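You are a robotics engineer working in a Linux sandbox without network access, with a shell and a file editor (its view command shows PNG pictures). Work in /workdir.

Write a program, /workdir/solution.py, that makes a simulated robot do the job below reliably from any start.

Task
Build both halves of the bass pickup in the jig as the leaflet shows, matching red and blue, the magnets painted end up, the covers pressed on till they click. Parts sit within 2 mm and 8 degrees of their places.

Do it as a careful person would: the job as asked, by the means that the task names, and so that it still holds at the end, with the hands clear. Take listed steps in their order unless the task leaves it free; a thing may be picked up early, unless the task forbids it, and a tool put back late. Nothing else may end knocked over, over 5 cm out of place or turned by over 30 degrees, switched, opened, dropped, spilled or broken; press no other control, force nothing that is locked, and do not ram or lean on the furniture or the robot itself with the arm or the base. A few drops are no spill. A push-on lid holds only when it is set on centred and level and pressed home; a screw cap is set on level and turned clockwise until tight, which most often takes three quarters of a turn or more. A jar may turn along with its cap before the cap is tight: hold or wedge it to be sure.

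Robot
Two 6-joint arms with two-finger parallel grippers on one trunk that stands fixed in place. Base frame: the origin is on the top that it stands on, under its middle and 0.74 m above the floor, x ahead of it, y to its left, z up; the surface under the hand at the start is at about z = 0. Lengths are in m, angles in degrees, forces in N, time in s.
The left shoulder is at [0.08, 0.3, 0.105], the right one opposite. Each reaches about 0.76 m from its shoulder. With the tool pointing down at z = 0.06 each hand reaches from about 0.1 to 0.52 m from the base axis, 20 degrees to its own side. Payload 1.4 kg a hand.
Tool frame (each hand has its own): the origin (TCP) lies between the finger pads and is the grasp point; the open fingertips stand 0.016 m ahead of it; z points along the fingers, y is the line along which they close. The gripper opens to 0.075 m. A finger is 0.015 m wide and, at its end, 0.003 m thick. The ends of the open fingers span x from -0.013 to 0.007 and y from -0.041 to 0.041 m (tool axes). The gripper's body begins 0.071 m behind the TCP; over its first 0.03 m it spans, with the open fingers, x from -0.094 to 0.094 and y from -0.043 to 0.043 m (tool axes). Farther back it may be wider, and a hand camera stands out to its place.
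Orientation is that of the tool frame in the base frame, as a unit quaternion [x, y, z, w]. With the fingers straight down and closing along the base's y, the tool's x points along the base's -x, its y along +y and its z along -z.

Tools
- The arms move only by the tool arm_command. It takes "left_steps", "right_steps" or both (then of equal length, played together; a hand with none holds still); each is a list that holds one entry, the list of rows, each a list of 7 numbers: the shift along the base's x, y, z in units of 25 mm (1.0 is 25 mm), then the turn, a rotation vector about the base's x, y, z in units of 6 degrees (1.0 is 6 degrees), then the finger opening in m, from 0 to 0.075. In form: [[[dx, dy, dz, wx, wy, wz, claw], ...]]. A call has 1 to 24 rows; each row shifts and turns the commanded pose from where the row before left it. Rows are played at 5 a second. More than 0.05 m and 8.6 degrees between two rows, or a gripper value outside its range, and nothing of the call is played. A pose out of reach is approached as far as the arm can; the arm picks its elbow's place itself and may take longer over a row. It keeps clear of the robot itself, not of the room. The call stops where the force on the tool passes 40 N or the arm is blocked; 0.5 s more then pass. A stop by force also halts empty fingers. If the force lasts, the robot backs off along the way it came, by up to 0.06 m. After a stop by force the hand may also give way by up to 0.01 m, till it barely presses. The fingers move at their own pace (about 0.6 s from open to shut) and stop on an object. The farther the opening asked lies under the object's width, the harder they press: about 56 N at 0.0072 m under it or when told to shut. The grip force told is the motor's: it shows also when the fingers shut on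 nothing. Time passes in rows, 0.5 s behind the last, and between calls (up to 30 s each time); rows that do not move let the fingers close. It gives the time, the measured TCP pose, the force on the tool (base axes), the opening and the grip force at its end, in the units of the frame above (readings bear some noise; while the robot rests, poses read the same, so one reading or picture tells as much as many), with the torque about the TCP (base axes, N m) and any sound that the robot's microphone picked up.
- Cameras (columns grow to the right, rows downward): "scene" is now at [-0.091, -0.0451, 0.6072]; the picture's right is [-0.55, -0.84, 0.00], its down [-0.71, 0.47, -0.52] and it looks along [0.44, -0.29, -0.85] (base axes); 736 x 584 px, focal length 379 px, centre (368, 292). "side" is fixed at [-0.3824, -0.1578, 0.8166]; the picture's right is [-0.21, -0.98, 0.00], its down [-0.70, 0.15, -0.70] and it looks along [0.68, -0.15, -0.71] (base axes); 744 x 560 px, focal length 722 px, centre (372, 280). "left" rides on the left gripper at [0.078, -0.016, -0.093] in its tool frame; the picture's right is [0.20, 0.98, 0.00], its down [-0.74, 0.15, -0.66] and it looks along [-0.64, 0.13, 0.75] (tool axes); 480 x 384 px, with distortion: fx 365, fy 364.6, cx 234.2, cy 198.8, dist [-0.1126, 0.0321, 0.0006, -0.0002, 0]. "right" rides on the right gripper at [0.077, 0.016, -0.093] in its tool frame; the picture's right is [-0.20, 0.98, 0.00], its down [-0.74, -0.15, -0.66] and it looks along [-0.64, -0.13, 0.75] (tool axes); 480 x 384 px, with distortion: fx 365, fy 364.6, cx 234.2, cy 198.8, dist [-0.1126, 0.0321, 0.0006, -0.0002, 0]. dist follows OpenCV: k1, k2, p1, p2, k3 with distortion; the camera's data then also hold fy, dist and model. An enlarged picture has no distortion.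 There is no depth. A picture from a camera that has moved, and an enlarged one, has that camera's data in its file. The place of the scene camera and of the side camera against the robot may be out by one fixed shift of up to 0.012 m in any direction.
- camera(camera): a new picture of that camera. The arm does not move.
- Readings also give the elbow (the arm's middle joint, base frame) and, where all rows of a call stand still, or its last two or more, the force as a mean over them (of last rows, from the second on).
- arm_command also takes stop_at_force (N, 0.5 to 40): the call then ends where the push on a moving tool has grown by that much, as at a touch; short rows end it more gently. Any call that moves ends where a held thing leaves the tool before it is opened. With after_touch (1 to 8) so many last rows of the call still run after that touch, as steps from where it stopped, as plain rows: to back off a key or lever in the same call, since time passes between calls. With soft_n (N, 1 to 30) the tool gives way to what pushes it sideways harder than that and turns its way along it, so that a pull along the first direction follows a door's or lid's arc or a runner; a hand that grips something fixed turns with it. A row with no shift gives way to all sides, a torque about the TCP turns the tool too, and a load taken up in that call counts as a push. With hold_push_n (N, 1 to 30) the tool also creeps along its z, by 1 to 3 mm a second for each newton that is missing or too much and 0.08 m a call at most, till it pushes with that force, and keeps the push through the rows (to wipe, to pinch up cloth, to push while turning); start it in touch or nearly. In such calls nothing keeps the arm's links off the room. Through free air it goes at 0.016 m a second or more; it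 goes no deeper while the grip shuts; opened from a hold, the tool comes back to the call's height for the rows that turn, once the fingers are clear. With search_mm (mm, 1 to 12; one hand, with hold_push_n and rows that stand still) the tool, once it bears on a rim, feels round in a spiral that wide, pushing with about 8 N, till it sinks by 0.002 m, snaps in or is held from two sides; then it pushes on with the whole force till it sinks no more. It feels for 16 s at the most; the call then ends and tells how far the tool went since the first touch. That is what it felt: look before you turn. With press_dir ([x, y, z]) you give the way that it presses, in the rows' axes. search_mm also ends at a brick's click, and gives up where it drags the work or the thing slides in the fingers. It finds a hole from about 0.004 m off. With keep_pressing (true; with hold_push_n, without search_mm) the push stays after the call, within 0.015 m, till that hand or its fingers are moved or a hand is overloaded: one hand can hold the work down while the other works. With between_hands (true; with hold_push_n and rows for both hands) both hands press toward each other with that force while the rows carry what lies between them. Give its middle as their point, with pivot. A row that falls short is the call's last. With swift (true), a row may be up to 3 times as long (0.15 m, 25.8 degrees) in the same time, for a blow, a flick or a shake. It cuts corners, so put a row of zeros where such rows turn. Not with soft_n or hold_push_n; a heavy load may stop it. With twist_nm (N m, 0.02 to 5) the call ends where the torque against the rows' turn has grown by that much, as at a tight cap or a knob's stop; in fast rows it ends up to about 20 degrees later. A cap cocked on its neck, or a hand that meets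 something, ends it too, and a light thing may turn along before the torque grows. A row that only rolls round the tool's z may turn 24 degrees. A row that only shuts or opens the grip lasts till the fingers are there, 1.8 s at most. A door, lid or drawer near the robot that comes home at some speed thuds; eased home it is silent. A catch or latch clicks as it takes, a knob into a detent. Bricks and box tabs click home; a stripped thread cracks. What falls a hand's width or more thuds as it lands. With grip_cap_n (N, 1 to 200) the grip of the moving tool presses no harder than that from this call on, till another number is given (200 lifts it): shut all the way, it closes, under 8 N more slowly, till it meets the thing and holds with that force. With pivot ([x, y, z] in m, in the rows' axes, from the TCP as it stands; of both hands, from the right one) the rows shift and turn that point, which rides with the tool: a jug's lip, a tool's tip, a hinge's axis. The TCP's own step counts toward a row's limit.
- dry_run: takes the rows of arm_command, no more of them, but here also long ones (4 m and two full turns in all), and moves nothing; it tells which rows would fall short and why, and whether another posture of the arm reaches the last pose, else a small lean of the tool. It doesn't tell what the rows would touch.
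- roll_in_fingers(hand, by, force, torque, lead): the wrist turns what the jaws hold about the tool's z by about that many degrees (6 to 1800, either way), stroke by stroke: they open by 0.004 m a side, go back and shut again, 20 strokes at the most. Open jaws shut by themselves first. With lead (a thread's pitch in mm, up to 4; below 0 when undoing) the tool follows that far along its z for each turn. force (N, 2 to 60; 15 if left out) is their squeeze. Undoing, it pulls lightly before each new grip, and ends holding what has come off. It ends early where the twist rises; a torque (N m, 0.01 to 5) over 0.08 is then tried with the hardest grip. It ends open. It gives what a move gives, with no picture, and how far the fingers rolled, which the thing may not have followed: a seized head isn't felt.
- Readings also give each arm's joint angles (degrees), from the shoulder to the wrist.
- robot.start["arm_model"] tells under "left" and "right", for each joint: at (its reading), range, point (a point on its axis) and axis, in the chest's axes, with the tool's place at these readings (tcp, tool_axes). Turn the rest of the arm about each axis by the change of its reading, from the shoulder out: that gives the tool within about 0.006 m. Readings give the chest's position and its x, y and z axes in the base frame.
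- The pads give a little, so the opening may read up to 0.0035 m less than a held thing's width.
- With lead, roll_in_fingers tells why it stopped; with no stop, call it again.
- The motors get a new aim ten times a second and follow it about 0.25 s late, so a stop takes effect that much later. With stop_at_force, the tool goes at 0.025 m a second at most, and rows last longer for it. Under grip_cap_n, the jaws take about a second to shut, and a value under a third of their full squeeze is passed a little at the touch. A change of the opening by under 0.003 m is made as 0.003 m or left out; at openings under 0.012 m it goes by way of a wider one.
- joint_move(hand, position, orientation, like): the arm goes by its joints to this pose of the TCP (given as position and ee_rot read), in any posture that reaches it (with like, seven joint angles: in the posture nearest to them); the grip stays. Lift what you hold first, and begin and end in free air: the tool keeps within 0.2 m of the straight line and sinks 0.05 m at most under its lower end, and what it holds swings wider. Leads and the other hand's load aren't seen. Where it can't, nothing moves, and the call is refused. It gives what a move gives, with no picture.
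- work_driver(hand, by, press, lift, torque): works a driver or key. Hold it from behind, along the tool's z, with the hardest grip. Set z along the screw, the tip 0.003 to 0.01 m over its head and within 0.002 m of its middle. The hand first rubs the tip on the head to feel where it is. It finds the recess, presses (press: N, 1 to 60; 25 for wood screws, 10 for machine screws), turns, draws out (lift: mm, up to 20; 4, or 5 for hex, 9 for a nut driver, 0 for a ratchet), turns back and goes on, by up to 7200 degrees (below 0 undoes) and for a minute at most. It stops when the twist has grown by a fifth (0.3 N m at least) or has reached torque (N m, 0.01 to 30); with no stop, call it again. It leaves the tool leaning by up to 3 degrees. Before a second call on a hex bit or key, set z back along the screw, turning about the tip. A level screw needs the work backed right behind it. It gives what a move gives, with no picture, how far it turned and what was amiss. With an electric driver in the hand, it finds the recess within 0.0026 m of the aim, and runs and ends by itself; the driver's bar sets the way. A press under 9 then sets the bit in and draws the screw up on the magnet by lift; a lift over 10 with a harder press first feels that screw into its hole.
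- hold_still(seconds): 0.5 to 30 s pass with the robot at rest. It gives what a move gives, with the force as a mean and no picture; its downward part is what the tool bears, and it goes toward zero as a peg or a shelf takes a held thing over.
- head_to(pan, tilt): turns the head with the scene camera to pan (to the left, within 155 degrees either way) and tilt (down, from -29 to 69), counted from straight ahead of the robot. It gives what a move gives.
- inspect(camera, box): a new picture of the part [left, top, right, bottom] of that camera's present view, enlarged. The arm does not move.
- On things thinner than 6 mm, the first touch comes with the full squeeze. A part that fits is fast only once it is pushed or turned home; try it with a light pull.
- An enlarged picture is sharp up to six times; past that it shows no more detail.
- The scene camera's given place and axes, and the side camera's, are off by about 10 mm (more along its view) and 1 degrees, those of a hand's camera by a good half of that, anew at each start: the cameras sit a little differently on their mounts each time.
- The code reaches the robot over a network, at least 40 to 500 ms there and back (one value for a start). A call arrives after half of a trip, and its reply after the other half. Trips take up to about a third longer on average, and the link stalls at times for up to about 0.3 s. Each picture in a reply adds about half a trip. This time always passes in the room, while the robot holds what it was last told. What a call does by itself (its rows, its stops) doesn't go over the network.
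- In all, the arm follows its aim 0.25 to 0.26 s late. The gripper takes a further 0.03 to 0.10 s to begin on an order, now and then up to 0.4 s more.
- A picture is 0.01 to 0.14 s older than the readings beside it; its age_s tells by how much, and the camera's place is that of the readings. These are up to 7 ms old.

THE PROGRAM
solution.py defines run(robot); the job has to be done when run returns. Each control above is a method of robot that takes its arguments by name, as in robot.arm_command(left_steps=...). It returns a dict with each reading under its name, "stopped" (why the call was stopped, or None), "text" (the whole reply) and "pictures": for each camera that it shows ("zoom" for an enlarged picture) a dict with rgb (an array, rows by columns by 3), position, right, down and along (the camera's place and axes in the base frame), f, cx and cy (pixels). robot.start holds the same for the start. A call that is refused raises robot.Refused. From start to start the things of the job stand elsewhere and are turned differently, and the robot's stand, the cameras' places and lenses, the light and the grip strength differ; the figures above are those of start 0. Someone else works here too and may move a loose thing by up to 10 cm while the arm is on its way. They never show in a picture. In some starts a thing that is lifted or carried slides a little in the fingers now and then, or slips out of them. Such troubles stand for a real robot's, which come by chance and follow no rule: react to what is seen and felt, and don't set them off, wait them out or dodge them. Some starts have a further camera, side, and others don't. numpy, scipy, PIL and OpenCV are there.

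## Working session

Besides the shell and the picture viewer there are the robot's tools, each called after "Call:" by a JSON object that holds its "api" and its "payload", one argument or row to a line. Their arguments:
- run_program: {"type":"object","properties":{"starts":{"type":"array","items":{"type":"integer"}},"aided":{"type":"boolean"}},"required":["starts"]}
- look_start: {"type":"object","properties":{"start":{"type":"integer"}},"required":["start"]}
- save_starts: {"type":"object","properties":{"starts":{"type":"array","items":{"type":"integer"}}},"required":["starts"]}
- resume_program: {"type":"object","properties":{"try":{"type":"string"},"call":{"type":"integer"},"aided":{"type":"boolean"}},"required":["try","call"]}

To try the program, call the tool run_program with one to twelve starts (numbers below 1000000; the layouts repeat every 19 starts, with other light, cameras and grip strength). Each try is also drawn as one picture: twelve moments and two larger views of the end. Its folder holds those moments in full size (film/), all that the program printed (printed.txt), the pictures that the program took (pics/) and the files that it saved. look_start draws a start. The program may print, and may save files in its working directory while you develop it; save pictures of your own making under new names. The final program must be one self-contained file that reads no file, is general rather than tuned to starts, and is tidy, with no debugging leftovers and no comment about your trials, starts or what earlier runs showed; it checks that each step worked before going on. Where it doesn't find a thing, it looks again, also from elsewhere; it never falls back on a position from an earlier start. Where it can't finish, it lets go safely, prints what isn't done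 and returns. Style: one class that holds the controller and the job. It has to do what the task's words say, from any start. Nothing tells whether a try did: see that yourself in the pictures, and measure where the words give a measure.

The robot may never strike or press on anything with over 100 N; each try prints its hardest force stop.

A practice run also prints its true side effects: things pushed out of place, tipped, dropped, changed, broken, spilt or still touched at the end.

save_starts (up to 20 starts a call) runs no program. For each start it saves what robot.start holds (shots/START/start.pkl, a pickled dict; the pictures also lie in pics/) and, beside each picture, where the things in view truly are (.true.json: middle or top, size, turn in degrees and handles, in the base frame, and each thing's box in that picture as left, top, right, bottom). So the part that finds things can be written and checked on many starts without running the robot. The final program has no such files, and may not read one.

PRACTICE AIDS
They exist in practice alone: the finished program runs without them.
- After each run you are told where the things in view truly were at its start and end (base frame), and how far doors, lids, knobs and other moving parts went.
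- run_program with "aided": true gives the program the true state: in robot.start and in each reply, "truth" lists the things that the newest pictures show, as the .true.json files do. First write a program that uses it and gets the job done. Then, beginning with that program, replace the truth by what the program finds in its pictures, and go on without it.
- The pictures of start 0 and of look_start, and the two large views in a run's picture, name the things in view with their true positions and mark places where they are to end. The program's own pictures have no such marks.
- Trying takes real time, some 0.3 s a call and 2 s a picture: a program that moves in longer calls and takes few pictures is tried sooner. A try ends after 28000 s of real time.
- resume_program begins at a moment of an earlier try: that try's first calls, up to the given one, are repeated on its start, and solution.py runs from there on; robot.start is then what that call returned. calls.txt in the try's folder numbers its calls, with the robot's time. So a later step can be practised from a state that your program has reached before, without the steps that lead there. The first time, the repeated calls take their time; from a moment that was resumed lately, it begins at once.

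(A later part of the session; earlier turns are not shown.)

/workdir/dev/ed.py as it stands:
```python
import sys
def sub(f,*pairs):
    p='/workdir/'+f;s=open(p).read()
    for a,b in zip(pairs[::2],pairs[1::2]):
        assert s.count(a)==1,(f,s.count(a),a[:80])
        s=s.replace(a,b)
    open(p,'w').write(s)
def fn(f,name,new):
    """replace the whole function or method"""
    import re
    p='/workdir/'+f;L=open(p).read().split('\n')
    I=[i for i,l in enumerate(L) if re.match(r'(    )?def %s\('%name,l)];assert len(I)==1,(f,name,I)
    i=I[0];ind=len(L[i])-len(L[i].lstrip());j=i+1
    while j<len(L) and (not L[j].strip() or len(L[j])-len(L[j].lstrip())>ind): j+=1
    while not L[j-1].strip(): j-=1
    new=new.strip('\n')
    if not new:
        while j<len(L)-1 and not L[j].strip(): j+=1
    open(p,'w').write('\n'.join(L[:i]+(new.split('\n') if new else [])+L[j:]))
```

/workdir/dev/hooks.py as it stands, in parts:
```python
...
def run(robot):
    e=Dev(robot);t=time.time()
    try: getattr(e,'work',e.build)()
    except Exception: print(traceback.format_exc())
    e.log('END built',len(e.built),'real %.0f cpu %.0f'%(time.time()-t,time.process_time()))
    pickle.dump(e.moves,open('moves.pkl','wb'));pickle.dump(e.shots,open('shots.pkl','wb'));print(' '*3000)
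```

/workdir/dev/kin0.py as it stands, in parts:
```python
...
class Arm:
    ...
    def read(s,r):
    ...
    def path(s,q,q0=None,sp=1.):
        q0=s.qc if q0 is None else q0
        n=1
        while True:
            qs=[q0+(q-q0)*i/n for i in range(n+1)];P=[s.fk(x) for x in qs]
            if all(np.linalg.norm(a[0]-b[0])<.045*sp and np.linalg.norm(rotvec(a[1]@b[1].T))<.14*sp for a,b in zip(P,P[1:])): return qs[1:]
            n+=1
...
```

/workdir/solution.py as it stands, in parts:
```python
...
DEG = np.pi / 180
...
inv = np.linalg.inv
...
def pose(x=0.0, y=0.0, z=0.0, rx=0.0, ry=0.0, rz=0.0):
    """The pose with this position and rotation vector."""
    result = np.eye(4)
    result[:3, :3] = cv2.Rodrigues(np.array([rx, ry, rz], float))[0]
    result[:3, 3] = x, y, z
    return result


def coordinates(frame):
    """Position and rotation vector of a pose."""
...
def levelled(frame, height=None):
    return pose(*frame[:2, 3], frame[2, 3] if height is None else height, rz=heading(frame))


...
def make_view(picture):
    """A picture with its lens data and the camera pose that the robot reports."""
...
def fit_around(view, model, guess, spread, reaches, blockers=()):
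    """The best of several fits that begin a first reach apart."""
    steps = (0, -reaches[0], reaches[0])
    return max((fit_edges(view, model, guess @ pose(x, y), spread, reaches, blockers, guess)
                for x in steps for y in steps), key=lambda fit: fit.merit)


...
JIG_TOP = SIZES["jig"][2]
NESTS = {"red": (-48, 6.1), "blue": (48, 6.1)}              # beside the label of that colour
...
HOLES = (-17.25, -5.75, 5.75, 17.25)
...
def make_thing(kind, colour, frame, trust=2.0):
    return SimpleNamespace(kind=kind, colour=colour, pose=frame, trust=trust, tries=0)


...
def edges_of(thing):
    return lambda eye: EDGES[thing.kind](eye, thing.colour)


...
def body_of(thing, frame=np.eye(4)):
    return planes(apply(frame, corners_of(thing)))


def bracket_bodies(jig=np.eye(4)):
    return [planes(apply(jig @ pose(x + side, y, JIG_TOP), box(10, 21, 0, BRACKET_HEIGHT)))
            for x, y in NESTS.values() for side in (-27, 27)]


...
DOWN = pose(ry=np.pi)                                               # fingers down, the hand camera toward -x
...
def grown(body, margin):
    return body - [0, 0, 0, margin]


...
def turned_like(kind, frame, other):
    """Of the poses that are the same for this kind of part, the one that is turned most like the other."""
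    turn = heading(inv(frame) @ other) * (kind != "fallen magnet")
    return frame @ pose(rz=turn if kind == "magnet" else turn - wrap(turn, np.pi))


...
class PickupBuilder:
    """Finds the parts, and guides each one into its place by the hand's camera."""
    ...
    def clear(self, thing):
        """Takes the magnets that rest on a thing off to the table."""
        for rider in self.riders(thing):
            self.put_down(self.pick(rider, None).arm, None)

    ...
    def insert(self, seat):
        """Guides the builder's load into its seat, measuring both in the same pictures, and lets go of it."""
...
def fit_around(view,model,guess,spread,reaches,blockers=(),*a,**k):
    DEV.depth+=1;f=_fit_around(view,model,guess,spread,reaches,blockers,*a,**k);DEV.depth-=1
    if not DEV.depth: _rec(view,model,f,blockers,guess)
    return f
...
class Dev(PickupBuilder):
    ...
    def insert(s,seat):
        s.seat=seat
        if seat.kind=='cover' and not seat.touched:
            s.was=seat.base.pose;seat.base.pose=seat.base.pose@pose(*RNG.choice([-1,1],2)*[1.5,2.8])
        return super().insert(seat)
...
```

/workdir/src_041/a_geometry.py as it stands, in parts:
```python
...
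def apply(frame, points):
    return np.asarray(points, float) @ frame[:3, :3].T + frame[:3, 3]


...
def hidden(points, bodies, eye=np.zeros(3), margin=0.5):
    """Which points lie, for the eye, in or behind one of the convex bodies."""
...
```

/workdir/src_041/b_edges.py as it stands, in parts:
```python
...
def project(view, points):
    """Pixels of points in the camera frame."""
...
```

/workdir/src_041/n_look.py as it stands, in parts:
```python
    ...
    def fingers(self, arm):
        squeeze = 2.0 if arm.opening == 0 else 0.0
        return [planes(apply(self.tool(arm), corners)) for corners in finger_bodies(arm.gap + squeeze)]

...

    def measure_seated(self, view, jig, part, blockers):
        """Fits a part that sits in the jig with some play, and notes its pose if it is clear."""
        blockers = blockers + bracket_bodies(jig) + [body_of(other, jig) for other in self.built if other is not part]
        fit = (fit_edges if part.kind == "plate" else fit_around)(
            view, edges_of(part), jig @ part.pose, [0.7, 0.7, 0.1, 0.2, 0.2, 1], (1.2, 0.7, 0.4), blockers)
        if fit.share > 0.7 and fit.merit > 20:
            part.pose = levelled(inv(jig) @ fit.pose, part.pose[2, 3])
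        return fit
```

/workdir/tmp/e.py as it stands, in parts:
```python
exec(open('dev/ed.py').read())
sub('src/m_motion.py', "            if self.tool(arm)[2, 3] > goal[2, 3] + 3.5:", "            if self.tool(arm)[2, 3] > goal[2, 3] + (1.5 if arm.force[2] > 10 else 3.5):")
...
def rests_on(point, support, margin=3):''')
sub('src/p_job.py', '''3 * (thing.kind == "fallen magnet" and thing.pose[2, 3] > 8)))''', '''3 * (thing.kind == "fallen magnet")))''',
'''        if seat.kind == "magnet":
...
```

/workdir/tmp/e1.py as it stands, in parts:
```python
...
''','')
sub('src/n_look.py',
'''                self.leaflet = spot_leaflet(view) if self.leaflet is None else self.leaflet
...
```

```bash
cd /workdir && cat src/[a-z]_*.py > solution.py; for d in runs/043_*; do echo "== $d"; awk '/INSTALL cover/{f=1} f' $d/printed.txt | grep -v "hold\|reloc\|press F\| off " | awk '/   m /{l=$0; next} {if(l&&($0~/PAST|CHECK|Setb/))print l; l=""; print}' | cut -c1-130 | head -40; done
```

```text
== runs/043_start969
458/648 INSTALL cover red
461/655  hover cover [281.5   6.8   0. ] right direct tilt 0 open 52 cost 0 q [52. 36. 70. 75. 89. -9.]
496/699    m 0.98 0.70 [-1.7 41.8 31.1  0.   0.   0. ] F [-0.9 -0.9 -0.1] true [351, -105, 56, 56] 135.0 0
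497/702   PAST 0.70 0.26 [ 1.5 -2.8  0.   0.   0.  -0. ] true [324, -131, 21, 21] 135.0 0
509/714    m 0.97 0.70 [-1.4 41.7 31.8  0.1 -0.1 -0.1] F [-1.4 -1.4  0.2] true [351, -105, 57, 57] 135.0 0
510/717   PAST 0.70 0.27 [ 1.5 -2.8  0.   0.   0.  -0. ] true [324, -131, 21, 21] 135.0 0
533/740    m 0.95 0.69 [-2.9 42.  33.5  0.4 -0.1  0. ] F [-1.9  0.3 -0.5] true [351, -103, 59, 59] 135.0 0
534/743   PAST 0.69 0.15 [ 1.5 -2.8  0.   0.   0.  -0. ] true [324, -131, 21, 21] 135.0 0
550/759    m 0.96 0.73 [-2.9 41.7 31.7  0.3 -0.1  0. ] F [-1.4 -0.4 -0.7] true [350, -104, 58, 58] 135.0 0
551/762   PAST 0.73 0.30 [ 1.5 -2.8  0.   0.   0.  -0. ] true [324, -130, 21, 21] 135.0 0
565/776    m 0.95 0.73 [-3.4 41.4 31.   0.2 -0.   0.3] F [-2.2 -1.2 -1.8] true [350, -104, 57, 57] 135.0 0
566/779   PAST 0.73 0.29 [ 1.5 -2.8  0.   0.   0.  -0. ] true [324, -130, 21, 21] 135.0 0
579/791    m 0.98 0.69 [ 0.1 -0.5  8.4 -0.   0.5 -0.1] F [ 0.2 -1.1 11.2] true [323, -135, 35, 35] 135.0 0
Setback: the cover would not go in
592/811   touch 2 steps -1.5 F [ 1.  -0.2  4.1] lean 1 load 0.2
594/816  put down [199.6 -41.5   0. ]
596/817  hover cover [199.6 -41.5   0. ] right direct tilt 0 open 52 cost 0 q [57. 16. 99. 66. 90. -0.]
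612/839    m 0.74 0.77 [ 1.  41.  33.6  0.1  0.6 -0.2] F [-1.  -0.8  0.5] true [353, -107, 58, 58] 135.0 0
613/842   PAST 0.77 0.08 [ 1.5 -2.8  0.   0.   0.  -0. ] true [324, -130, 21, 21] 135.0 0
631/862    m 0.95 0.72 [-2.4 41.5 33.9  0.3  0.1  0. ] F [-1.1 -0.5 -0.5] true [351, -104, 59, 59] 135.0 0
632/864   PAST 0.72 0.16 [ 1.5 -2.8  0.   0.   0.  -0. ] true [324, -130, 21, 21] 135.0 0
Traceback (most recent call last):
  File "solution.py", line 2074, in run
    try: getattr(e,'work',e.build)()
         ~~~~~~~~~~~~~~~~~~~~~~~~~^^
  File "solution.py", line 2057, in work
    return s.run()
           ~~~~~^^
  File "solution.py", line 1911, in run
    self.build()
    ~~~~~~~~~~^^
  File "solution.py", line 1895, in build
    self.install("cover", None, half, coils[half], pose(z=SIZES["plate"][2] - PLATE_FLOOR))
    ~~~~~~~~~~~~^^^^^^^^^^^^^^^^^^^^^^^^^^^^^^^^^^^^^^^^^^^^^^^^^^^^^^^^^^^^^^^^^^^^^^^^^^^
  File "solution.py", line 2038, in install
    s.log('INSTALL',kind,half);return super().install(kind,colour,half,*a)
                                      ~~~~~~~~~~~~~~~^^^^^^^^^^^^^^^^^^^^^
  File "solution.py", line 1880, in install
    self.built.append(self.persist(self.fill, seat))
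                      ~~~~~~~~~~~~^^^^^^^^^^^^^^^^^
== runs/043_start978
460/673 INSTALL cover red
463/682  hover cover [292.1 497.9   0. ] left direct tilt 0 open 52 cost 0 q [-39.  17.  96.  66.  90.  -7.]
489/715    m 0.90 0.82 [ -0.7 -40.6  34.6  -0.1  -0.4  -0.2] F [-1.7  0.9  0.1] true [396, 214, 60, 60] -134.0 1
490/718   PAST 0.82 0.21 [-1.5  2.8  0.   0.   0.  -0. ] true [363, 242, 21, 21] 46.0 0
505/735    m 0.89 0.82 [ -1.2 -40.6  34.8  -0.2  -0.2  -0.2] F [-1.1  0.1 -0.8] true [396, 213, 60, 60] -134.0 0
506/737   PAST 0.82 0.20 [-1.5  2.8  0.   0.   0.  -0. ] true [363, 241, 21, 21] 46.0 0
523/756    m 0.89 0.81 [ -1.4 -40.8  33.6  -0.1  -0.2  -0.1] F [-2.4  0.2 -0.4] true [395, 213, 59, 59] -134.0 0
524/759   PAST 0.81 0.50 [-1.5  2.8  0.   0.   0.  -0. ] true [363, 241, 21, 21] 46.0 0
536/773    m 0.90 0.81 [ -1.  -41.1  34.3  -0.2  -0.4  -0.2] F [-0.6  0.2 -0.2] true [396, 213, 60, 60] -134.0 1
537/775   PAST 0.81 0.55 [-1.5  2.8  0.   0.   0.  -0. ] true [363, 241, 21, 21] 46.0 0
551/790    m 0.90 0.84 [ -0.5 -41.1  34.4  -0.2  -0.5  -0.2] F [-1.3  0.7 -0.1] true [396, 214, 60, 60] -134.0 1
552/793   PAST 0.84 0.54 [-1.5  2.8  0.   0.   0.  -0. ] true [363, 241, 21, 21] 46.0 0
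565/807    m 0.89 0.99 [ 0.1 -0.7  8.8 -1.  -0.1 -0.3] F [2.4 0.8 6.3] true [367, 242, 35, 35] -134.0 2
Setback: the cover would not go in
579/828   touch 3 steps -4.6 F [-0.5 -0.3  5. ] lean 1 load 0.4
581/831  put down [320.1 420.    0. ]
583/833  hover cover [320.1 420.    0. ] left direct tilt 0 open 52 cost 0 q [-24.  15. 100.  65.  90.   0.]
584/833  found _hol(388,346,0|1.2)
597/852    m 0.82 0.87 [ -0.4 -41.4  33.1  -0.    0.5   0.1] F [-1.4  0.2 -0.6] true [397, 213, 58, 58] -134.0 1
598/854   PAST 0.87 0.61 [-1.5  2.8  0.   0.   0.  -0. ] true [363, 241, 21, 21] 46.0 0
616/875    m 0.90 0.81 [ -1.8 -41.1  34.2  -0.2  -0.   -0.1] F [-1.3  0.3 -1.1] true [395, 213, 60, 60] -134.0 0
617/878   PAST 0.81 0.56 [-1.5  2.8  0.   0.   0.  -0. ] true [363, 241, 21, 21] 45.0 0
631/893    m 0.90 0.81 [ -1.3 -40.4  33.5  -0.3  -0.1  -0. ] F [-1.6  0.6 -0.3] true [395, 214, 59, 59] -134.0 1
632/896   PAST 0.81 0.55 [-1.5  2.8  0.   0.   0.  -0. ] true [363, 241, 21, 21] 45.0 0
Traceback (most recent call last):
  File "solution.py", line 2074, in run
    try: getattr(e,'work',e.build)()
         ~~~~~~~~~~~~~~~~~~~~~~~~~^^
  File "solution.py", line 2057, in work
    return s.run()
           ~~~~~^^
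  File "solution.py", line 1911, in run
    self.build()
    ~~~~~~~~~~^^
  File "solution.py", line 1895, in build
    self.install("cover", None, half, coils[half], pose(z=SIZES["plate"][2] - PLATE_FLOOR))
    ~~~~~~~~~~~~^^^^^^^^^^^^^^^^^^^^^^^^^^^^^^^^^^^^^^^^^^^^^^^^^^^^^^^^^^^^^^^^^^^^^^^^^^^
  File "solution.py", line 2038, in install
    s.log('INSTALL',kind,half);return super().install(kind,colour,half,*a)
                                      ~~~~~~~~~~~~~~~^^^^^^^^^^^^^^^^^^^^^
== runs/043_start986
410/568 INSTALL cover red
413/577  hover cover [498.4 180.7   0. ] left direct tilt 10 open 52 cost 6 q [13. 42. 57. 74. 98. 47.]
442/612    m 0.88 0.83 [ -2.  -41.6  32.7  -0.1  -0.1  -0. ] F [-1.7  0.  -0.6] true [395, 141, 58, 58] -134.0 0
443/615   PAST 0.83 0.97 [-0.1  0.3  0.   0.   0.  -0.1] true [363, 172, 21, 21] 45.0 0
459/630    m 0.91 0.77 [-0.3 -0.1  0.9  0.   1.9 -0.1] F [0.  0.1 5.3] true [363, 172, 26, 27] -135.0 2
462/635   CHECK 0.86 0.93 0.94 [ 1.1  0.1  1.4 -0.5 -0.6  0. ] [-0.6  0.   0.   0.   0.  -0.3] true [364, 172, 27, 27] -135.0 0
473/651 TEXT heard: snap
475/655 INSTALL cover blue
478/663  hover cover [370.7  10.3   0. ] left direct tilt 0 open 52 cost 0 q [ 48.  40.  62.  78.  90. -62.]
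507/701    m 0.89 0.84 [ 1.  40.4 32.   0.1 -0.2  0.2] F [-1.9  1.4 -1.5] true [327, 73, 58, 58] 45.0 0
508/704   PAST 0.84 0.22 [-1.5  2.8  0.   0.   0.  -0. ] true [296, 103, 21, 21] -135.0 0
523/719    m 0.92 0.82 [ 1.1 40.2 31.2 -0.2 -0.2  0.1] F [-0.9  0.9  0. ] true [327, 73, 57, 57] 45.0 0
524/722   PAST 0.82 0.22 [-1.5  2.8  0.   0.   0.  -0. ] true [296, 103, 21, 21] -135.0 0
541/739    m 0.90 0.83 [ 0.9 41.  33.   0.1 -0.1  0.4] F [-0.9  1.  -0.1] true [328, 73, 59, 59] 45.0 0
542/742   PAST 0.83 0.26 [-1.5  2.8  0.   0.   0.  -0. ] true [296, 103, 21, 21] -135.0 0
556/756    m 0.90 0.81 [ 0.3 40.9 32.   0.2  0.1  0.2] F [-1.   1.  -0.9] true [328, 73, 58, 58] 45.0 1
557/758   PAST 0.81 0.20 [-1.5  2.8  0.   0.   0.  -0. ] true [296, 102, 21, 21] -135.0 0
581/785    m 0.89 0.80 [ 1.1 41.2 32.5 -0.   0.4 -0.2] F [-0.8  1.  -1.1] true [328, 73, 58, 58] 44.0 1
582/787   PAST 0.80 0.22 [-1.5  2.8  0.   0.   0.  -0. ] true [296, 102, 21, 21] -135.0 0
593/797    m 0.91 0.73 [ 0.3 -1.3  8.5  0.  -0.2 -0.2] F [ 2.   1.3 12.3] true [299, 103, 35, 35] 44.0 0
Setback: the cover would not go in
607/818   touch 2 steps -1.9 F [0.7 0.5 6.1] lean 1 load 0.6
609/821  put down [180.5  20.8   0. ]
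611/823  hover cover [180.5  20.8   0. ] left direct tilt 0 open 52 cost 0 q [66. 17. 97. 66. 90. -1.]
627/845    m 0.79 0.71 [-2.1 41.1 31.5 -0.1 -0.4  0.5] F [-1.   1.6 -1.2] true [330, 74, 56, 57] 45.0 1
628/848   PAST 0.71 0.23 [-1.5  2.8  0.   0.   0.  -0. ] true [296, 102, 21, 21] -135.0 0
644/864    m 0.91 0.81 [ 1.8 41.2 32.7  0.4 -0.2  0.1] F [-1.4  1.3 -1.1] true [327, 72, 58, 58] 45.0 0
645/867   PAST 0.81 0.20 [-1.5  2.8  0.   0.   0.  -0. ] true [296, 102, 21, 21] -135.0 0
Traceback (most recent call last):
  File "solution.py", line 2074, in run
    try: getattr(e,'work',e.build)()
         ~~~~~~~~~~~~~~~~~~~~~~~~~^^
  File "solution.py", line 2057, in work
    return s.run()
           ~~~~~^^
  File "solution.py", line 1911, in run
    self.build()
    ~~~~~~~~~~^^
  File "solution.py", line 1895, in build
    self.install("cover", None, half, coils[half], pose(z=SIZES["plate"][2] - PLATE_FLOOR))
== runs/043_start987
513/817 INSTALL cover red
516/825  hover cover [336.3  -3.2   0. ] right direct tilt 0 open 52 cost 0 q [38. 42. 58. 79. 89. 54.]
552/874    m 0.98 0.76 [  2.1 -43.1  31.7  -0.3  -0.3   0.1] F [-1.7 -1.8 -1. ] true [353, -97, 55, 55] -44.0 1
553/877   PAST 0.76 0.23 [-1.5  2.8  0.   0.   0.  -0. ] true [323, -131, 21, 21] 135.0 0
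568/894    m 0.98 0.75 [  0.3 -41.5  33.4  -0.1  -0.9  -0.2] F [-0.8 -1.2 -0.5] true [354, -99, 57, 58] -45.0 2
569/897   PAST 0.75 0.22 [-1.5  2.8  0.   0.   0.  -0. ] true [323, -131, 21, 21] 135.0 0
590/923    m 0.99 0.70 [  0.6 -43.2  32.4  -0.2  -0.8  -0.2] F [-2.2 -1.1 -0.5] true [355, -97, 56, 57] -45.0 2
591/926   PAST 0.70 0.23 [-1.5  2.8  0.   0.   0.  -0. ] true [324, -131, 21, 21] 135.0 0
609/948    m 0.98 0.69 [ -0.2 -44.3  32.5  -0.3  -0.5  -0.2] F [-0.8 -0.5 -0.2] true [356, -97, 56, 56] -45.0 1
610/951   PAST 0.69 0.18 [-1.5  2.8  0.   0.   0.  -0. ] true [324, -130, 21, 21] 135.0 0
Traceback (most recent call last):
  File "solution.py", line 2074, in run
    try: getattr(e,'work',e.build)()
         ~~~~~~~~~~~~~~~~~~~~~~~~~^^
  File "solution.py", line 2057, in work
    return s.run()
           ~~~~~^^
  File "solution.py", line 1911, in run
    self.build()
    ~~~~~~~~~~^^
  File "solution.py", line 1895, in build
    self.install("cover", None, half, coils[half], pose(z=SIZES["plate"][2] - PLATE_FLOOR))
    ~~~~~~~~~~~~^^^^^^^^^^^^^^^^^^^^^^^^^^^^^^^^^^^^^^^^^^^^^^^^^^^^^^^^^^^^^^^^^^^^^^^^^^^
  File "solution.py", line 2038, in install
    s.log('INSTALL',kind,half);return super().install(kind,colour,half,*a)
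                                      ~~~~~~~~~~~~~~~^^^^^^^^^^^^^^^^^^^^^
  File "solution.py", line 1880, in install
    self.built.append(self.persist(self.fill, seat))
                      ~~~~~~~~~~~~^^^^^^^^^^^^^^^^^
  File "solution.py", line 1826, in persist
    return step(*arguments)
  File "solution.py", line 1861, in fill
    self.insert(seat)
    ~~~~~~~~~~~^^^^^^
  File "solution.py", line 2005, in insert
    return super().insert(seat)
           ~~~~~~~~~~~~~~^^^^^^
  File "solution.py", line 1729, in insert
  File "solution.py", line 1162, in trim
```

```bash
cd /workdir && cat dev/last.py; grep -A22 "^def make_view" src/a_geometry.py; grep -A48 "^def fit_edges" src/b_edges.py; ls runs/043_start969/pics | tail -4; nproc
```

```text
import glob,sys,cv2
sys.path.insert(0,'/workdir/tmp');from mont import mont
# last.py scale cols run:i,j (indices into the sorted pictures; '#n' = call number)
ims=[];sc=float(sys.argv[1])
for a in sys.argv[3:]:
    r,I=a.split(':');num=lambda f:int(f.split('/')[-1].split('_')[0])
    F=sorted(glob.glob('/workdir/runs/'+r.replace('_','_start')+'/pics/*.png'),key=num)
    for i in I.split(','):
        f=min(F,key=lambda f:abs(num(f)-int(i[1:]))) if i[0]=='#' else F[int(i)]
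        im=cv2.resize(cv2.imread(f),(int(480*sc),int(384*sc)),interpolation=cv2.INTER_AREA);cv2.putText(im,'%s %d'%(r,num(f)),(3,14),0,.45,(0,255,255),1);ims.append(im)
mont(ims,'/workdir/tmp/a.png',int(sys.argv[2]))
def fit_edges(view, model, guess, spread, reaches, blockers=(), anchor=None):
    """Fits a thing's pose to a view.

    model(eye) gives the edges, spread how far each of the thing's six coordinates (mm, degrees)
    may lie from the anchor (the guess, unless given), reaches the search distance of each round,
    blockers the bodies that hide edges. The result has the pose, the share of the samples that
    are in sight, the share of those that are matched, and its merit against other fits.
    """
    frame, anchor = guess, guess if anchor is None else anchor
    prior = np.diag((np.array(spread) * np.repeat([1, DEG], 3)) ** -2.0)
    into_camera, eye = inv(view.pose), view.pose[:3, 3]
    for reach in reaches:
        every = model(apply(inv(frame), eye))
        seen = apply(into_camera @ frame, every[:, :3])
        scale = view.focal[0] / max(np.median(seen[:, 2]), 50)
        pixel_reach = int(np.clip(reach * scale, 2, 40))
        edges = every[in_picture(view, project(view, seen)) & (every[:, 9] * scale >= pixel_reach)
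                      & ~hidden(apply(frame, every[:, :3]), blockers, eye)]
        if len(edges) < 8:
            return SimpleNamespace(pose=guess, in_sight=0.0, share=0.0, merit=0.0)
        pixels, across, contrast = find_edges(view, moved(edges, into_camera @ frame), pixel_reach)
        found, noise = contrast > 1.2, np.hypot(0.6, 0.1 * scale)

        def misses(points):
            return ((project(view, apply(into_camera @ frame, points)) - pixels) * across).sum(axis=-1)

        miss = misses(edges[:, :3])
        slope = (misses(edges[:, :3] + 1e-5 * np.eye(3)[:, None]) - miss).T / 1e-5
        slope = np.c_[slope, np.cross(edges[:, :3], slope)]
        for step in range(4):
            width = max(0.7 * pixel_reach * 0.7 ** step, noise)
            weight = found * np.tanh(contrast / 3) / (width * (1 + (miss / width) ** 2)) ** 2 * min(1, 60 / len(edges))
            pull = slope.T @ (weight * miss) + prior @ coordinates(inv(anchor) @ frame)
            frame = frame @ pose(*-np.linalg.solve(slope.T @ (slope * weight[:, None]) + prior, pull))
            miss = misses(edges[:, :3])
    share = np.mean(np.tanh(contrast / 3) * found * (np.abs(miss) < 1.6 * noise))
    return SimpleNamespace(pose=frame, in_sight=len(edges) / len(every), share=share, merit=share ** 2 * len(edges))


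def fit_around(view, model, guess, spread, reaches, blockers=()):
    """The best of several fits that begin a first reach apart."""
    steps = (0, -reaches[0], reaches[0])
    return max((fit_edges(view, model, guess @ pose(x, y), spread, reaches, blockers, guess)
                for x in steps for y in steps), key=lambda fit: fit.merit)
696_zoom.json
696_zoom.png
699_zoom.json
699_zoom.png
2
```

```bash
cd /workdir && python3 - <<'E'
exec(open('dev/ed.py').read())
fn('src/n_look.py','measure_seated','''
    def measure_seated(self, view, jig, part, blockers):
        """Fits a part that sits in the jig with some play, and notes its pose if it is clear."""
        others = [other for other in self.built if other is not part]
        blockers = blockers + bracket_bodies(jig) + [body_of(other, jig) for other in others]
        fit = (fit_edges if part.kind == "plate" else fit_around)(
            view, edges_of(part), jig @ part.pose, [0.7, 0.7, 0.1, 0.2, 0.2, 1], (1.2, 0.7, 0.4), blockers)
        if fit.share < 0.85 and len(others) < len(self.built):      # it may have been pushed across all its play
            middle = turned_like(part.kind, pose(*NESTS[part.colour], part.pose[2, 3]), part.pose)
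            wide = fit_around(view, edges_of(part), jig @ middle, [2, 2, 0.1, 0.2, 0.2, 2], (1.8, 1.2, 0.7, 0.4), blockers)
            fit = wide if wide.merit > 1.15 * fit.merit else fit
        if fit.share > 0.7 and fit.merit > 20:
            part.pose = levelled(inv(jig) @ fit.pose, part.pose[2, 3])
        return fit
''')
sub('src/n_look.py','''            wide = fit_around(view, edges_of(part), jig @ middle, [2, 2, 0.1, 0.2, 0.2, 2], (1.8, 1.2, 0.7, 0.4), blockers)
''','''            wide = fit_around(
                view, edges_of(part), jig @ middle, [2, 2, 0.1, 0.2, 0.2, 2], (1.8, 1.2, 0.7, 0.4), blockers)
''')
E
cat src/[a-z]_*.py > solution.py; python3 dev/lint.py; grep -n "measure_seated" solution.py | cut -c1-150; grep -A14 "^def make_view" solution.py
cat > dev/past.py <<'E'
import sys,pickle,json,glob;sys.path.insert(0,'/workdir')
from solution import *
np.set_printoptions(precision=1,suppress=True,linewidth=200)
U=np.array([1,1,1,1/DEG,1/DEG,1/DEG])
def load(d,s):
    for n in (s['n'],s['n']-1,s['n']+1):
        F=glob.glob('%s/pics/%03d_zoom.png'%(d,n))
        if F: break
    J=json.load(open(F[0][:-3]+'json'));J['rgb']=cv2.imread(F[0])[:,:,::-1].copy();v=make_view(J);v.pose=s['cam'];return v
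for d in sorted(glob.glob('runs/043_*')):
    S=pickle.load(open(d+'/shots.pkl','rb'))
    for s in S:
        if not s['tag'].endswith('look_past') or len(s['fits'])<2: continue
        v=load(d,s);J=s['fits'][0]['pose'];g=inv(J)@s['fits'][1]['guess'];h='red' if g[0,3]<0 else 'blue'
        N=lambda h,x,z:pose(*NESTS[h],JIG_TOP+z)@pose(x)
        part=make_thing('coil',h,g)
        me=SimpleNamespace(built=[make_thing('plate',None,N(k,0,0)) for k in NESTS]+[part]+[make_thing('magnet',k,N(k,x,3)) for k in NESTS for x in HOLES])
        cover=make_thing('cover',None,levelled(s['tool']@DOWN,s['tool'][2,3]-20))
        f=PickupBuilder.measure_seated(me,v,J,part,s['fingers']+[body_of(cover)])
        t=[t for t in s['truth'] if t['name']==h+' coil'][0]
        print(d[-3:],s['n'],h,'%.2f -> %.2f merit %.0f sight %.2f'%(s['fits'][1]['share'],f.share,f.merit,f.in_sight),(coordinates(inv(turned_like('coil',N(h,0,3),part.pose))@part.pose)*U)[[0,1,5]],np.array(t['centre'][:2])*1000,t['yaw'])
E
python3 dev/past.py
```

```text
unused local leaflet_edges eye
unused local measure goal
1932 lines; longest 120 ; over 125: 0
1413:    def measure_seated(self, view, jig, part, blockers):
1697:                self.measure_seated(view, jig, part, self.fingers(arm) + [grown(body_of(arm.load), 1)])
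1721:                self.measure_seated(view, jig, seat.base, self.fingers(arm) + [body_of(load)])
1778:            coil = self.measure_seated(view, jig, seat.base, self.fingers(arm) + [body_of(part, jig)])
1785:        level = self.measure_seated(view, jig, part, self.fingers(arm))
def make_view(picture):
    """A picture with its lens data and the camera pose that the robot reports."""
    axes = np.array([picture["right"], picture["down"], picture["along"]]).T
    rgb = np.asarray(picture["rgb"], np.float32)
    return SimpleNamespace(
        rgb=cv2.GaussianBlur(rgb, (0, 0), 0.8),
        size=np.array(rgb.shape[1::-1]),
        focal=np.array([picture["f"], picture.get("fy", picture["f"])]),
        centre=np.array([picture["cx"], picture["cy"]]) - 0.5,
        dist=np.array(picture.get("dist", np.zeros(5)), float),
        pose=pose(*np.array(picture["position"]) * 1000, *Rotation.from_matrix(axes).as_rotvec()))


def project(view, points):
    """Pixels of points in the camera frame."""Traceback (most recent call last):
  File "/workdir/dev/past.py", line 14, in <module>
    v=load(d,s);J=s['fits'][0]['pose'];g=inv(J)@s['fits'][1]['guess'];h='red' if g[0,3]<0 else 'blue'
  File "/workdir/dev/past.py", line 9, in load
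    J=json.load(open(F[0][:-3]+'json'));J['rgb']=cv2.imread(F[0])[:,:,::-1].copy();v=make_view(J);v.pose=s['cam'];return v
                     ~^^^
IndexError: list index out of range
```

```bash
cd /workdir && python3 - <<'E'
import pickle,glob
d='runs/043_start969';S=pickle.load(open(d+'/shots.pkl','rb'))
F=sorted(glob.glob(d+'/pics/*.png'),key=lambda f:int(f.split('/')[-1].split('_')[0]))
print(len(S),len(F),[s['n'] for s in S[-8:]],[f.split('/')[-1] for f in F[-8:]])
E
grep -ln "shots.pkl" dev/*.py; grep -h "pics" dev/*.py | cut -c1-220 | head
```

```text
182 203 [626, 631, 633, 634, 636, 642, 644, 647] ['677_zoom.png', '682_zoom.png', '684_zoom.png', '686_zoom.png', '688_zoom.png', '694_zoom.png', '696_zoom.png', '699_zoom.png']
dev/bias.py
dev/flop.py
dev/hooks.py
dev/past.py
dev/replay.py
dev/shots.py
dev/tilts.py
dev/truemiss.py
num=lambda f:int(f.split('/')[-1].split('_')[0]);P=[n for n in sorted(map(num,glob.glob(d+'/pics/*.png'))) if n]
    s=int(d.split('start')[1]);F=sorted(glob.glob(d+'/pics/*_zoom.png'),key=num)[::-1]
    F=sorted(glob.glob('/workdir/runs/'+r.replace('_','_start')+'/pics/*.png'),key=num)
d='/workdir/runs/035_start1910/pics/'
        F=glob.glob('%s/pics/%03d_zoom.png'%(d,n))
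        s.files=[f for f in sorted(glob.glob(d+'/pics/*.png')) if not os.path.basename(f).startswith('000')]
    for f in glob.glob(f'/workdir/shots/{start%19}/pics/*.true.json'):
    side=[P(f) for f in glob.glob(d+'/pics/*_side.png')]
    F=[f for f in sorted(glob.glob(d+'/pics/*.png'),key=lambda f:int(f.split('/')[-1].split('_')[0])) if '/000_' not in f and P(f)[2]<.5 and not any(abs(P(f)-p).max()<.002 for p in side)]
D='/workdir/runs/037_start1915/pics/'
```

```bash
cd /workdir && python3 - <<'E'
exec(open('dev/ed.py').read())
sub('dev/past.py','''    for n in (s['n'],s['n']-1,s['n']+1):
        F=glob.glob('%s/pics/%03d_zoom.png'%(d,n))
        if F: break
''','''    F=[s['file']]
''','''    for s in S:
''','''    F=[f for f in sorted(glob.glob(d+'/pics/*.png'),key=lambda f:int(f.split('/')[-1].split('_')[0])) if json.load(open(f[:-3]+'json'))['position'][2]<.5]
    for s,f in zip(S[::-1],F[::-1]): s['file']=f
    for s in S:
''')
E
python3 dev/past.py
```

```text
969 496 red 0.26 -> 0.94 merit 30 sight 0.22 [-0.2  0.3 -0.2] [ 324. -131.] 135.0
969 509 red 0.27 -> 0.95 merit 34 sight 0.24 [-0.2  0.5 -0.2] [ 324. -131.] 135.0
969 533 red 0.15 -> 0.89 merit 44 sight 0.35 [-1.3  0.7 -0.1] [ 324. -131.] 135.0
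969 550 red 0.30 -> 0.89 merit 43 sight 0.34 [-1.2  1.  -0.1] [ 324. -130.] 135.0
969 565 red 0.29 -> 0.88 merit 41 sight 0.33 [-1.3  1.  -0.2] [ 324. -130.] 135.0
969 612 red 0.08 -> 1.00 merit 36 sight 0.23 [-0.5  0.5 -0.3] [ 324. -130.] 135.0
969 631 red 0.16 -> 0.88 merit 41 sight 0.33 [-1.3  1.  -0.2] [ 324. -130.] 135.0
978 489 red 0.21 -> 1.00 merit 29 sight 0.19 [ 0.2 -0.   1.3] [363. 242.] 46.0
978 505 red 0.20 -> 1.00 merit 32 sight 0.21 [0.4 0.1 1. ] [363. 241.] 46.0
978 523 red 0.50 -> 1.00 merit 37 sight 0.24 [0.7 0.4 1. ] [363. 241.] 46.0
978 536 red 0.55 -> 1.00 merit 39 sight 0.26 [0.7 0.4 1.1] [363. 241.] 46.0
978 551 red 0.54 -> 1.00 merit 43 sight 0.28 [0.7 0.6 0.9] [363. 241.] 46.0
978 597 red 0.61 -> 0.91 merit 39 sight 0.30 [0.7 0.4 0.7] [363. 241.] 46.0
978 616 red 0.56 -> 1.00 merit 46 sight 0.30 [0.8 0.7 0.5] [363. 241.] 45.0
978 631 red 0.55 -> 1.00 merit 48 sight 0.32 [0.8 0.9 0.3] [363. 241.] 45.0
986 442 red 0.97 -> 1.00 merit 34 sight 0.22 [-0.6 -0.6  0.5] [363. 172.] 45.0
986 507 blue 0.22 -> 1.00 merit 43 sight 0.28 [-0.5  0.8  0. ] [296. 103.] -135.0
986 523 blue 0.22 -> 1.00 merit 43 sight 0.28 [0.  0.8 0.1] [296. 103.] -135.0
986 541 blue 0.26 -> 1.00 merit 43 sight 0.28 [0.1 0.9 0.2] [296. 103.] -135.0
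986 556 blue 0.20 -> 1.00 merit 44 sight 0.29 [0.3 0.9 0.4] [296. 102.] -135.0
986 581 blue 0.22 -> 1.00 merit 48 sight 0.32 [0.5 0.8 0.4] [296. 102.] -135.0
986 627 blue 0.23 -> 1.00 merit 48 sight 0.32 [0.5 0.7 0.2] [296. 102.] -135.0
986 644 blue 0.20 -> 1.00 merit 50 sight 0.33 [0.6 0.9 0.1] [296. 102.] -135.0
987 552 red 0.23 -> 0.67 merit 21 sight 0.28 [-2.3  2.7  0.4] [ 323. -131.] 135.0
987 568 red 0.22 -> 0.70 merit 22 sight 0.27 [-1.4 -0.2 -0.2] [ 323. -131.] 135.0
987 590 red 0.23 -> 0.56 merit 16 sight 0.30 [-2.3  2.7  0.4] [ 324. -131.] 135.0
987 609 red 0.18 -> 0.56 merit 17 sight 0.31 [-2.3  2.7  0.4] [ 324. -130.] 135.0
```

```bash
cd /workdir && cat >> dev/past.py <<'E'
        if s['n'] in (496,489,552,590) and (d[-3:],s['n'])!=('978',552):
            im=cv2.imread(s['file']);eye=v.pose[:3,3]
            for P_,c in((f.pose,(0,255,0)),(J@N(h,0,3),(255,255,0))):
                P=apply(P_,edges_of(part)(apply(inv(P_),eye))[:,:3]);B=s['fingers']+[body_of(cover)]+bracket_bodies(J)+[body_of(o,J) for o in me.built if o is not part]
                for p in project(v,apply(inv(v.pose),P[~hidden(P,B,eye)])): cv2.circle(im,tuple(int(round(x)) for x in p),1,c,-1)
            IM=globals().setdefault('IMS',[]);IM.append(im)
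cv2.imwrite('tmp/a.png',np.vstack([np.hstack(IMS[:2]),np.hstack(IMS[2:4])]));print(IMS[0].shape)
E
python3 dev/past.py | tail -1; grep -A26 "^def coil_edges" src/c_models.py
```

```text
(384, 480, 3)
def coil_edges(eye, colour):
    flange = rectangle_edge(27.85, 11.85, 11.8, -DARK if colour == "red" else BLUER, 5, reach=1.2)
    return np.vstack([silhouette(rectangle_edge(27.85, 11.85, 13.85, PAINT[colour], 5), 0.15, eye),
                      flange[facing(flange, eye) > 0.3], *(circle_edge(x, 4.2, 14, DARK) for x in HOLES)])


def cover_edges(eye, colour=None):
    brow = rectangle_edge(30.93, 14.93, 11.7, ANY, 2, reach=1.6)
    return np.vstack([silhouette(rectangle_edge(30.93, 14.93, 11.7, ANY, 2), 0.07, eye), brow[facing(brow, eye) > 0.25],
                      *(circle_edge(x, 4.72, 12, DARK) for x in HOLES)])


def magnet_edges(eye, colour, foot=1.6, bare_reach=0.5):
    """The painted end's outline, and the bare end, which is faint where it stands and mirrors the table."""
    def near(edges):
        return edges[facing(edges, eye) > 0]

    paint, toward = PAINT.get(colour, ANY), pose(rz=np.arctan2(eye[1], eye[0]))
    slope = (eye[2] - 19) / max(norm(eye[:2]), 1)
    flanks = [line_edge(*[(0, 4 * side, z) for z in heights[::side]], 6, ANY, reach) for side in (1, -1)
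              for heights, reach in (((PAINT_FOOT, 18.4), np.inf), ((2, PAINT_FOOT), bare_reach))]
    top = circle_edge(0, 4, 19 - 0.6 * min(abs(slope), 1), paint * np.sign(slope), 32)
    edges = [moved(np.vstack(flanks), toward), top[facing(top, eye) * slope < 0],
             near(circle_edge(0, 4, PAINT_FOOT, paint, 32)), near(circle_edge(0, 4, foot, ANY, reach=bare_reach))]
    if slope > 0.3:
        edges += [near(circle_edge(0, radius, z, ANY, reach=0.35)) for radius, z in ((3.4, 19), (4, 18.4))]
    return np.vstack(edges)
```

View /workdir/tmp/a.png

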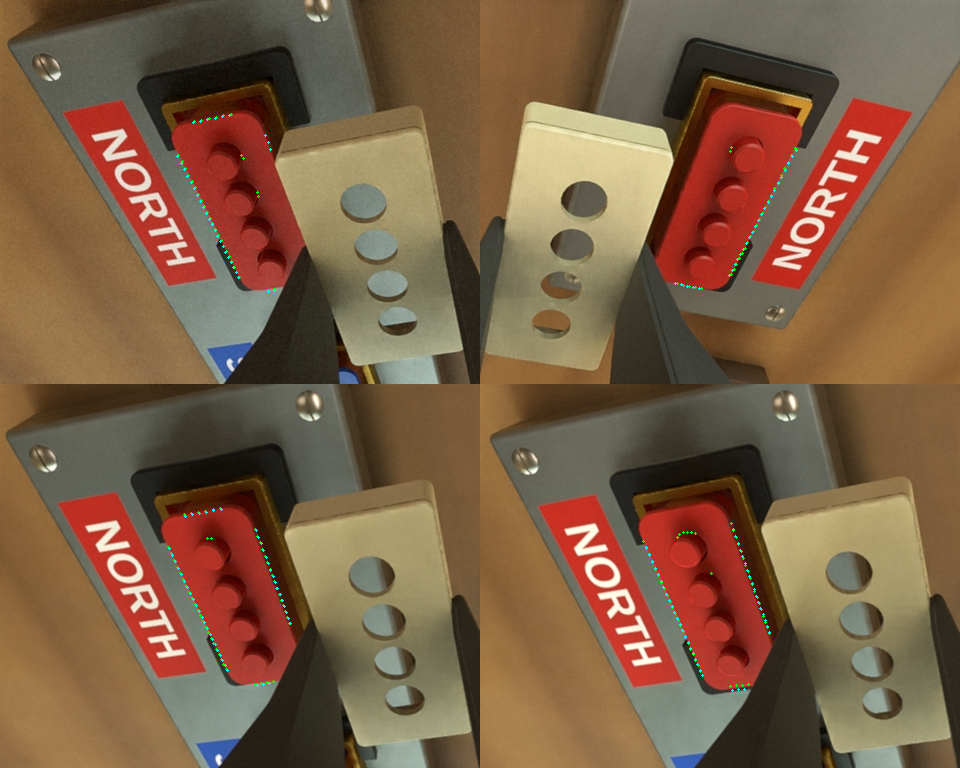

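```bash
cd /workdir && python3 - <<'E'
exec(open('dev/ed.py').read())
sub('src/n_look.py','def measure_seated(self, view, jig, part, blockers):','def measure_seated(self, view, jig, part, blockers, clear=0.7):',
'and notes its pose if it is clear."""','and notes its pose if that share of it is clear."""',
'''        if fit.share > 0.7 and fit.merit > 20:
            part.pose''','''        if fit.share > clear and fit.merit > 40 * clear ** 2:
            part.pose''')
sub('src/p_job.py','self.fingers(arm) + [grown(body_of(arm.load), 1)])','self.fingers(arm) + [body_of(arm.load)], 0.5)')
sub('dev/past.py',"s['fingers']+[body_of(cover)])\n        t=","s['fingers']+[body_of(cover)],0.5)\n        t=")
sub('dev/hooks.py',"print(traceback.format_exc())","print(traceback.format_exc()[-600:])")
E
cat src/[a-z]_*.py > solution.py; python3 dev/lint.py; python3 dev/past.py | grep ^987; sh dev/mk.sh
```

```text
unused local leaflet_edges eye
unused local measure goal
1932 lines; longest 120 ; over 125: 0
987 552 red 0.23 -> 0.67 merit 21 sight 0.28 [-0.4 -0.2 -0.3] [ 323. -131.] 135.0
987 568 red 0.22 -> 0.70 merit 22 sight 0.27 [-1.4 -0.2 -0.2] [ 323. -131.] 135.0
987 590 red 0.23 -> 0.56 merit 16 sight 0.30 [-1.6  0.  -0.2] [ 324. -131.] 135.0
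987 609 red 0.18 -> 0.56 merit 17 sight 0.31 [-1.5  0.1 -0.3] [ 324. -130.] 135.0
2083 solution.py
```

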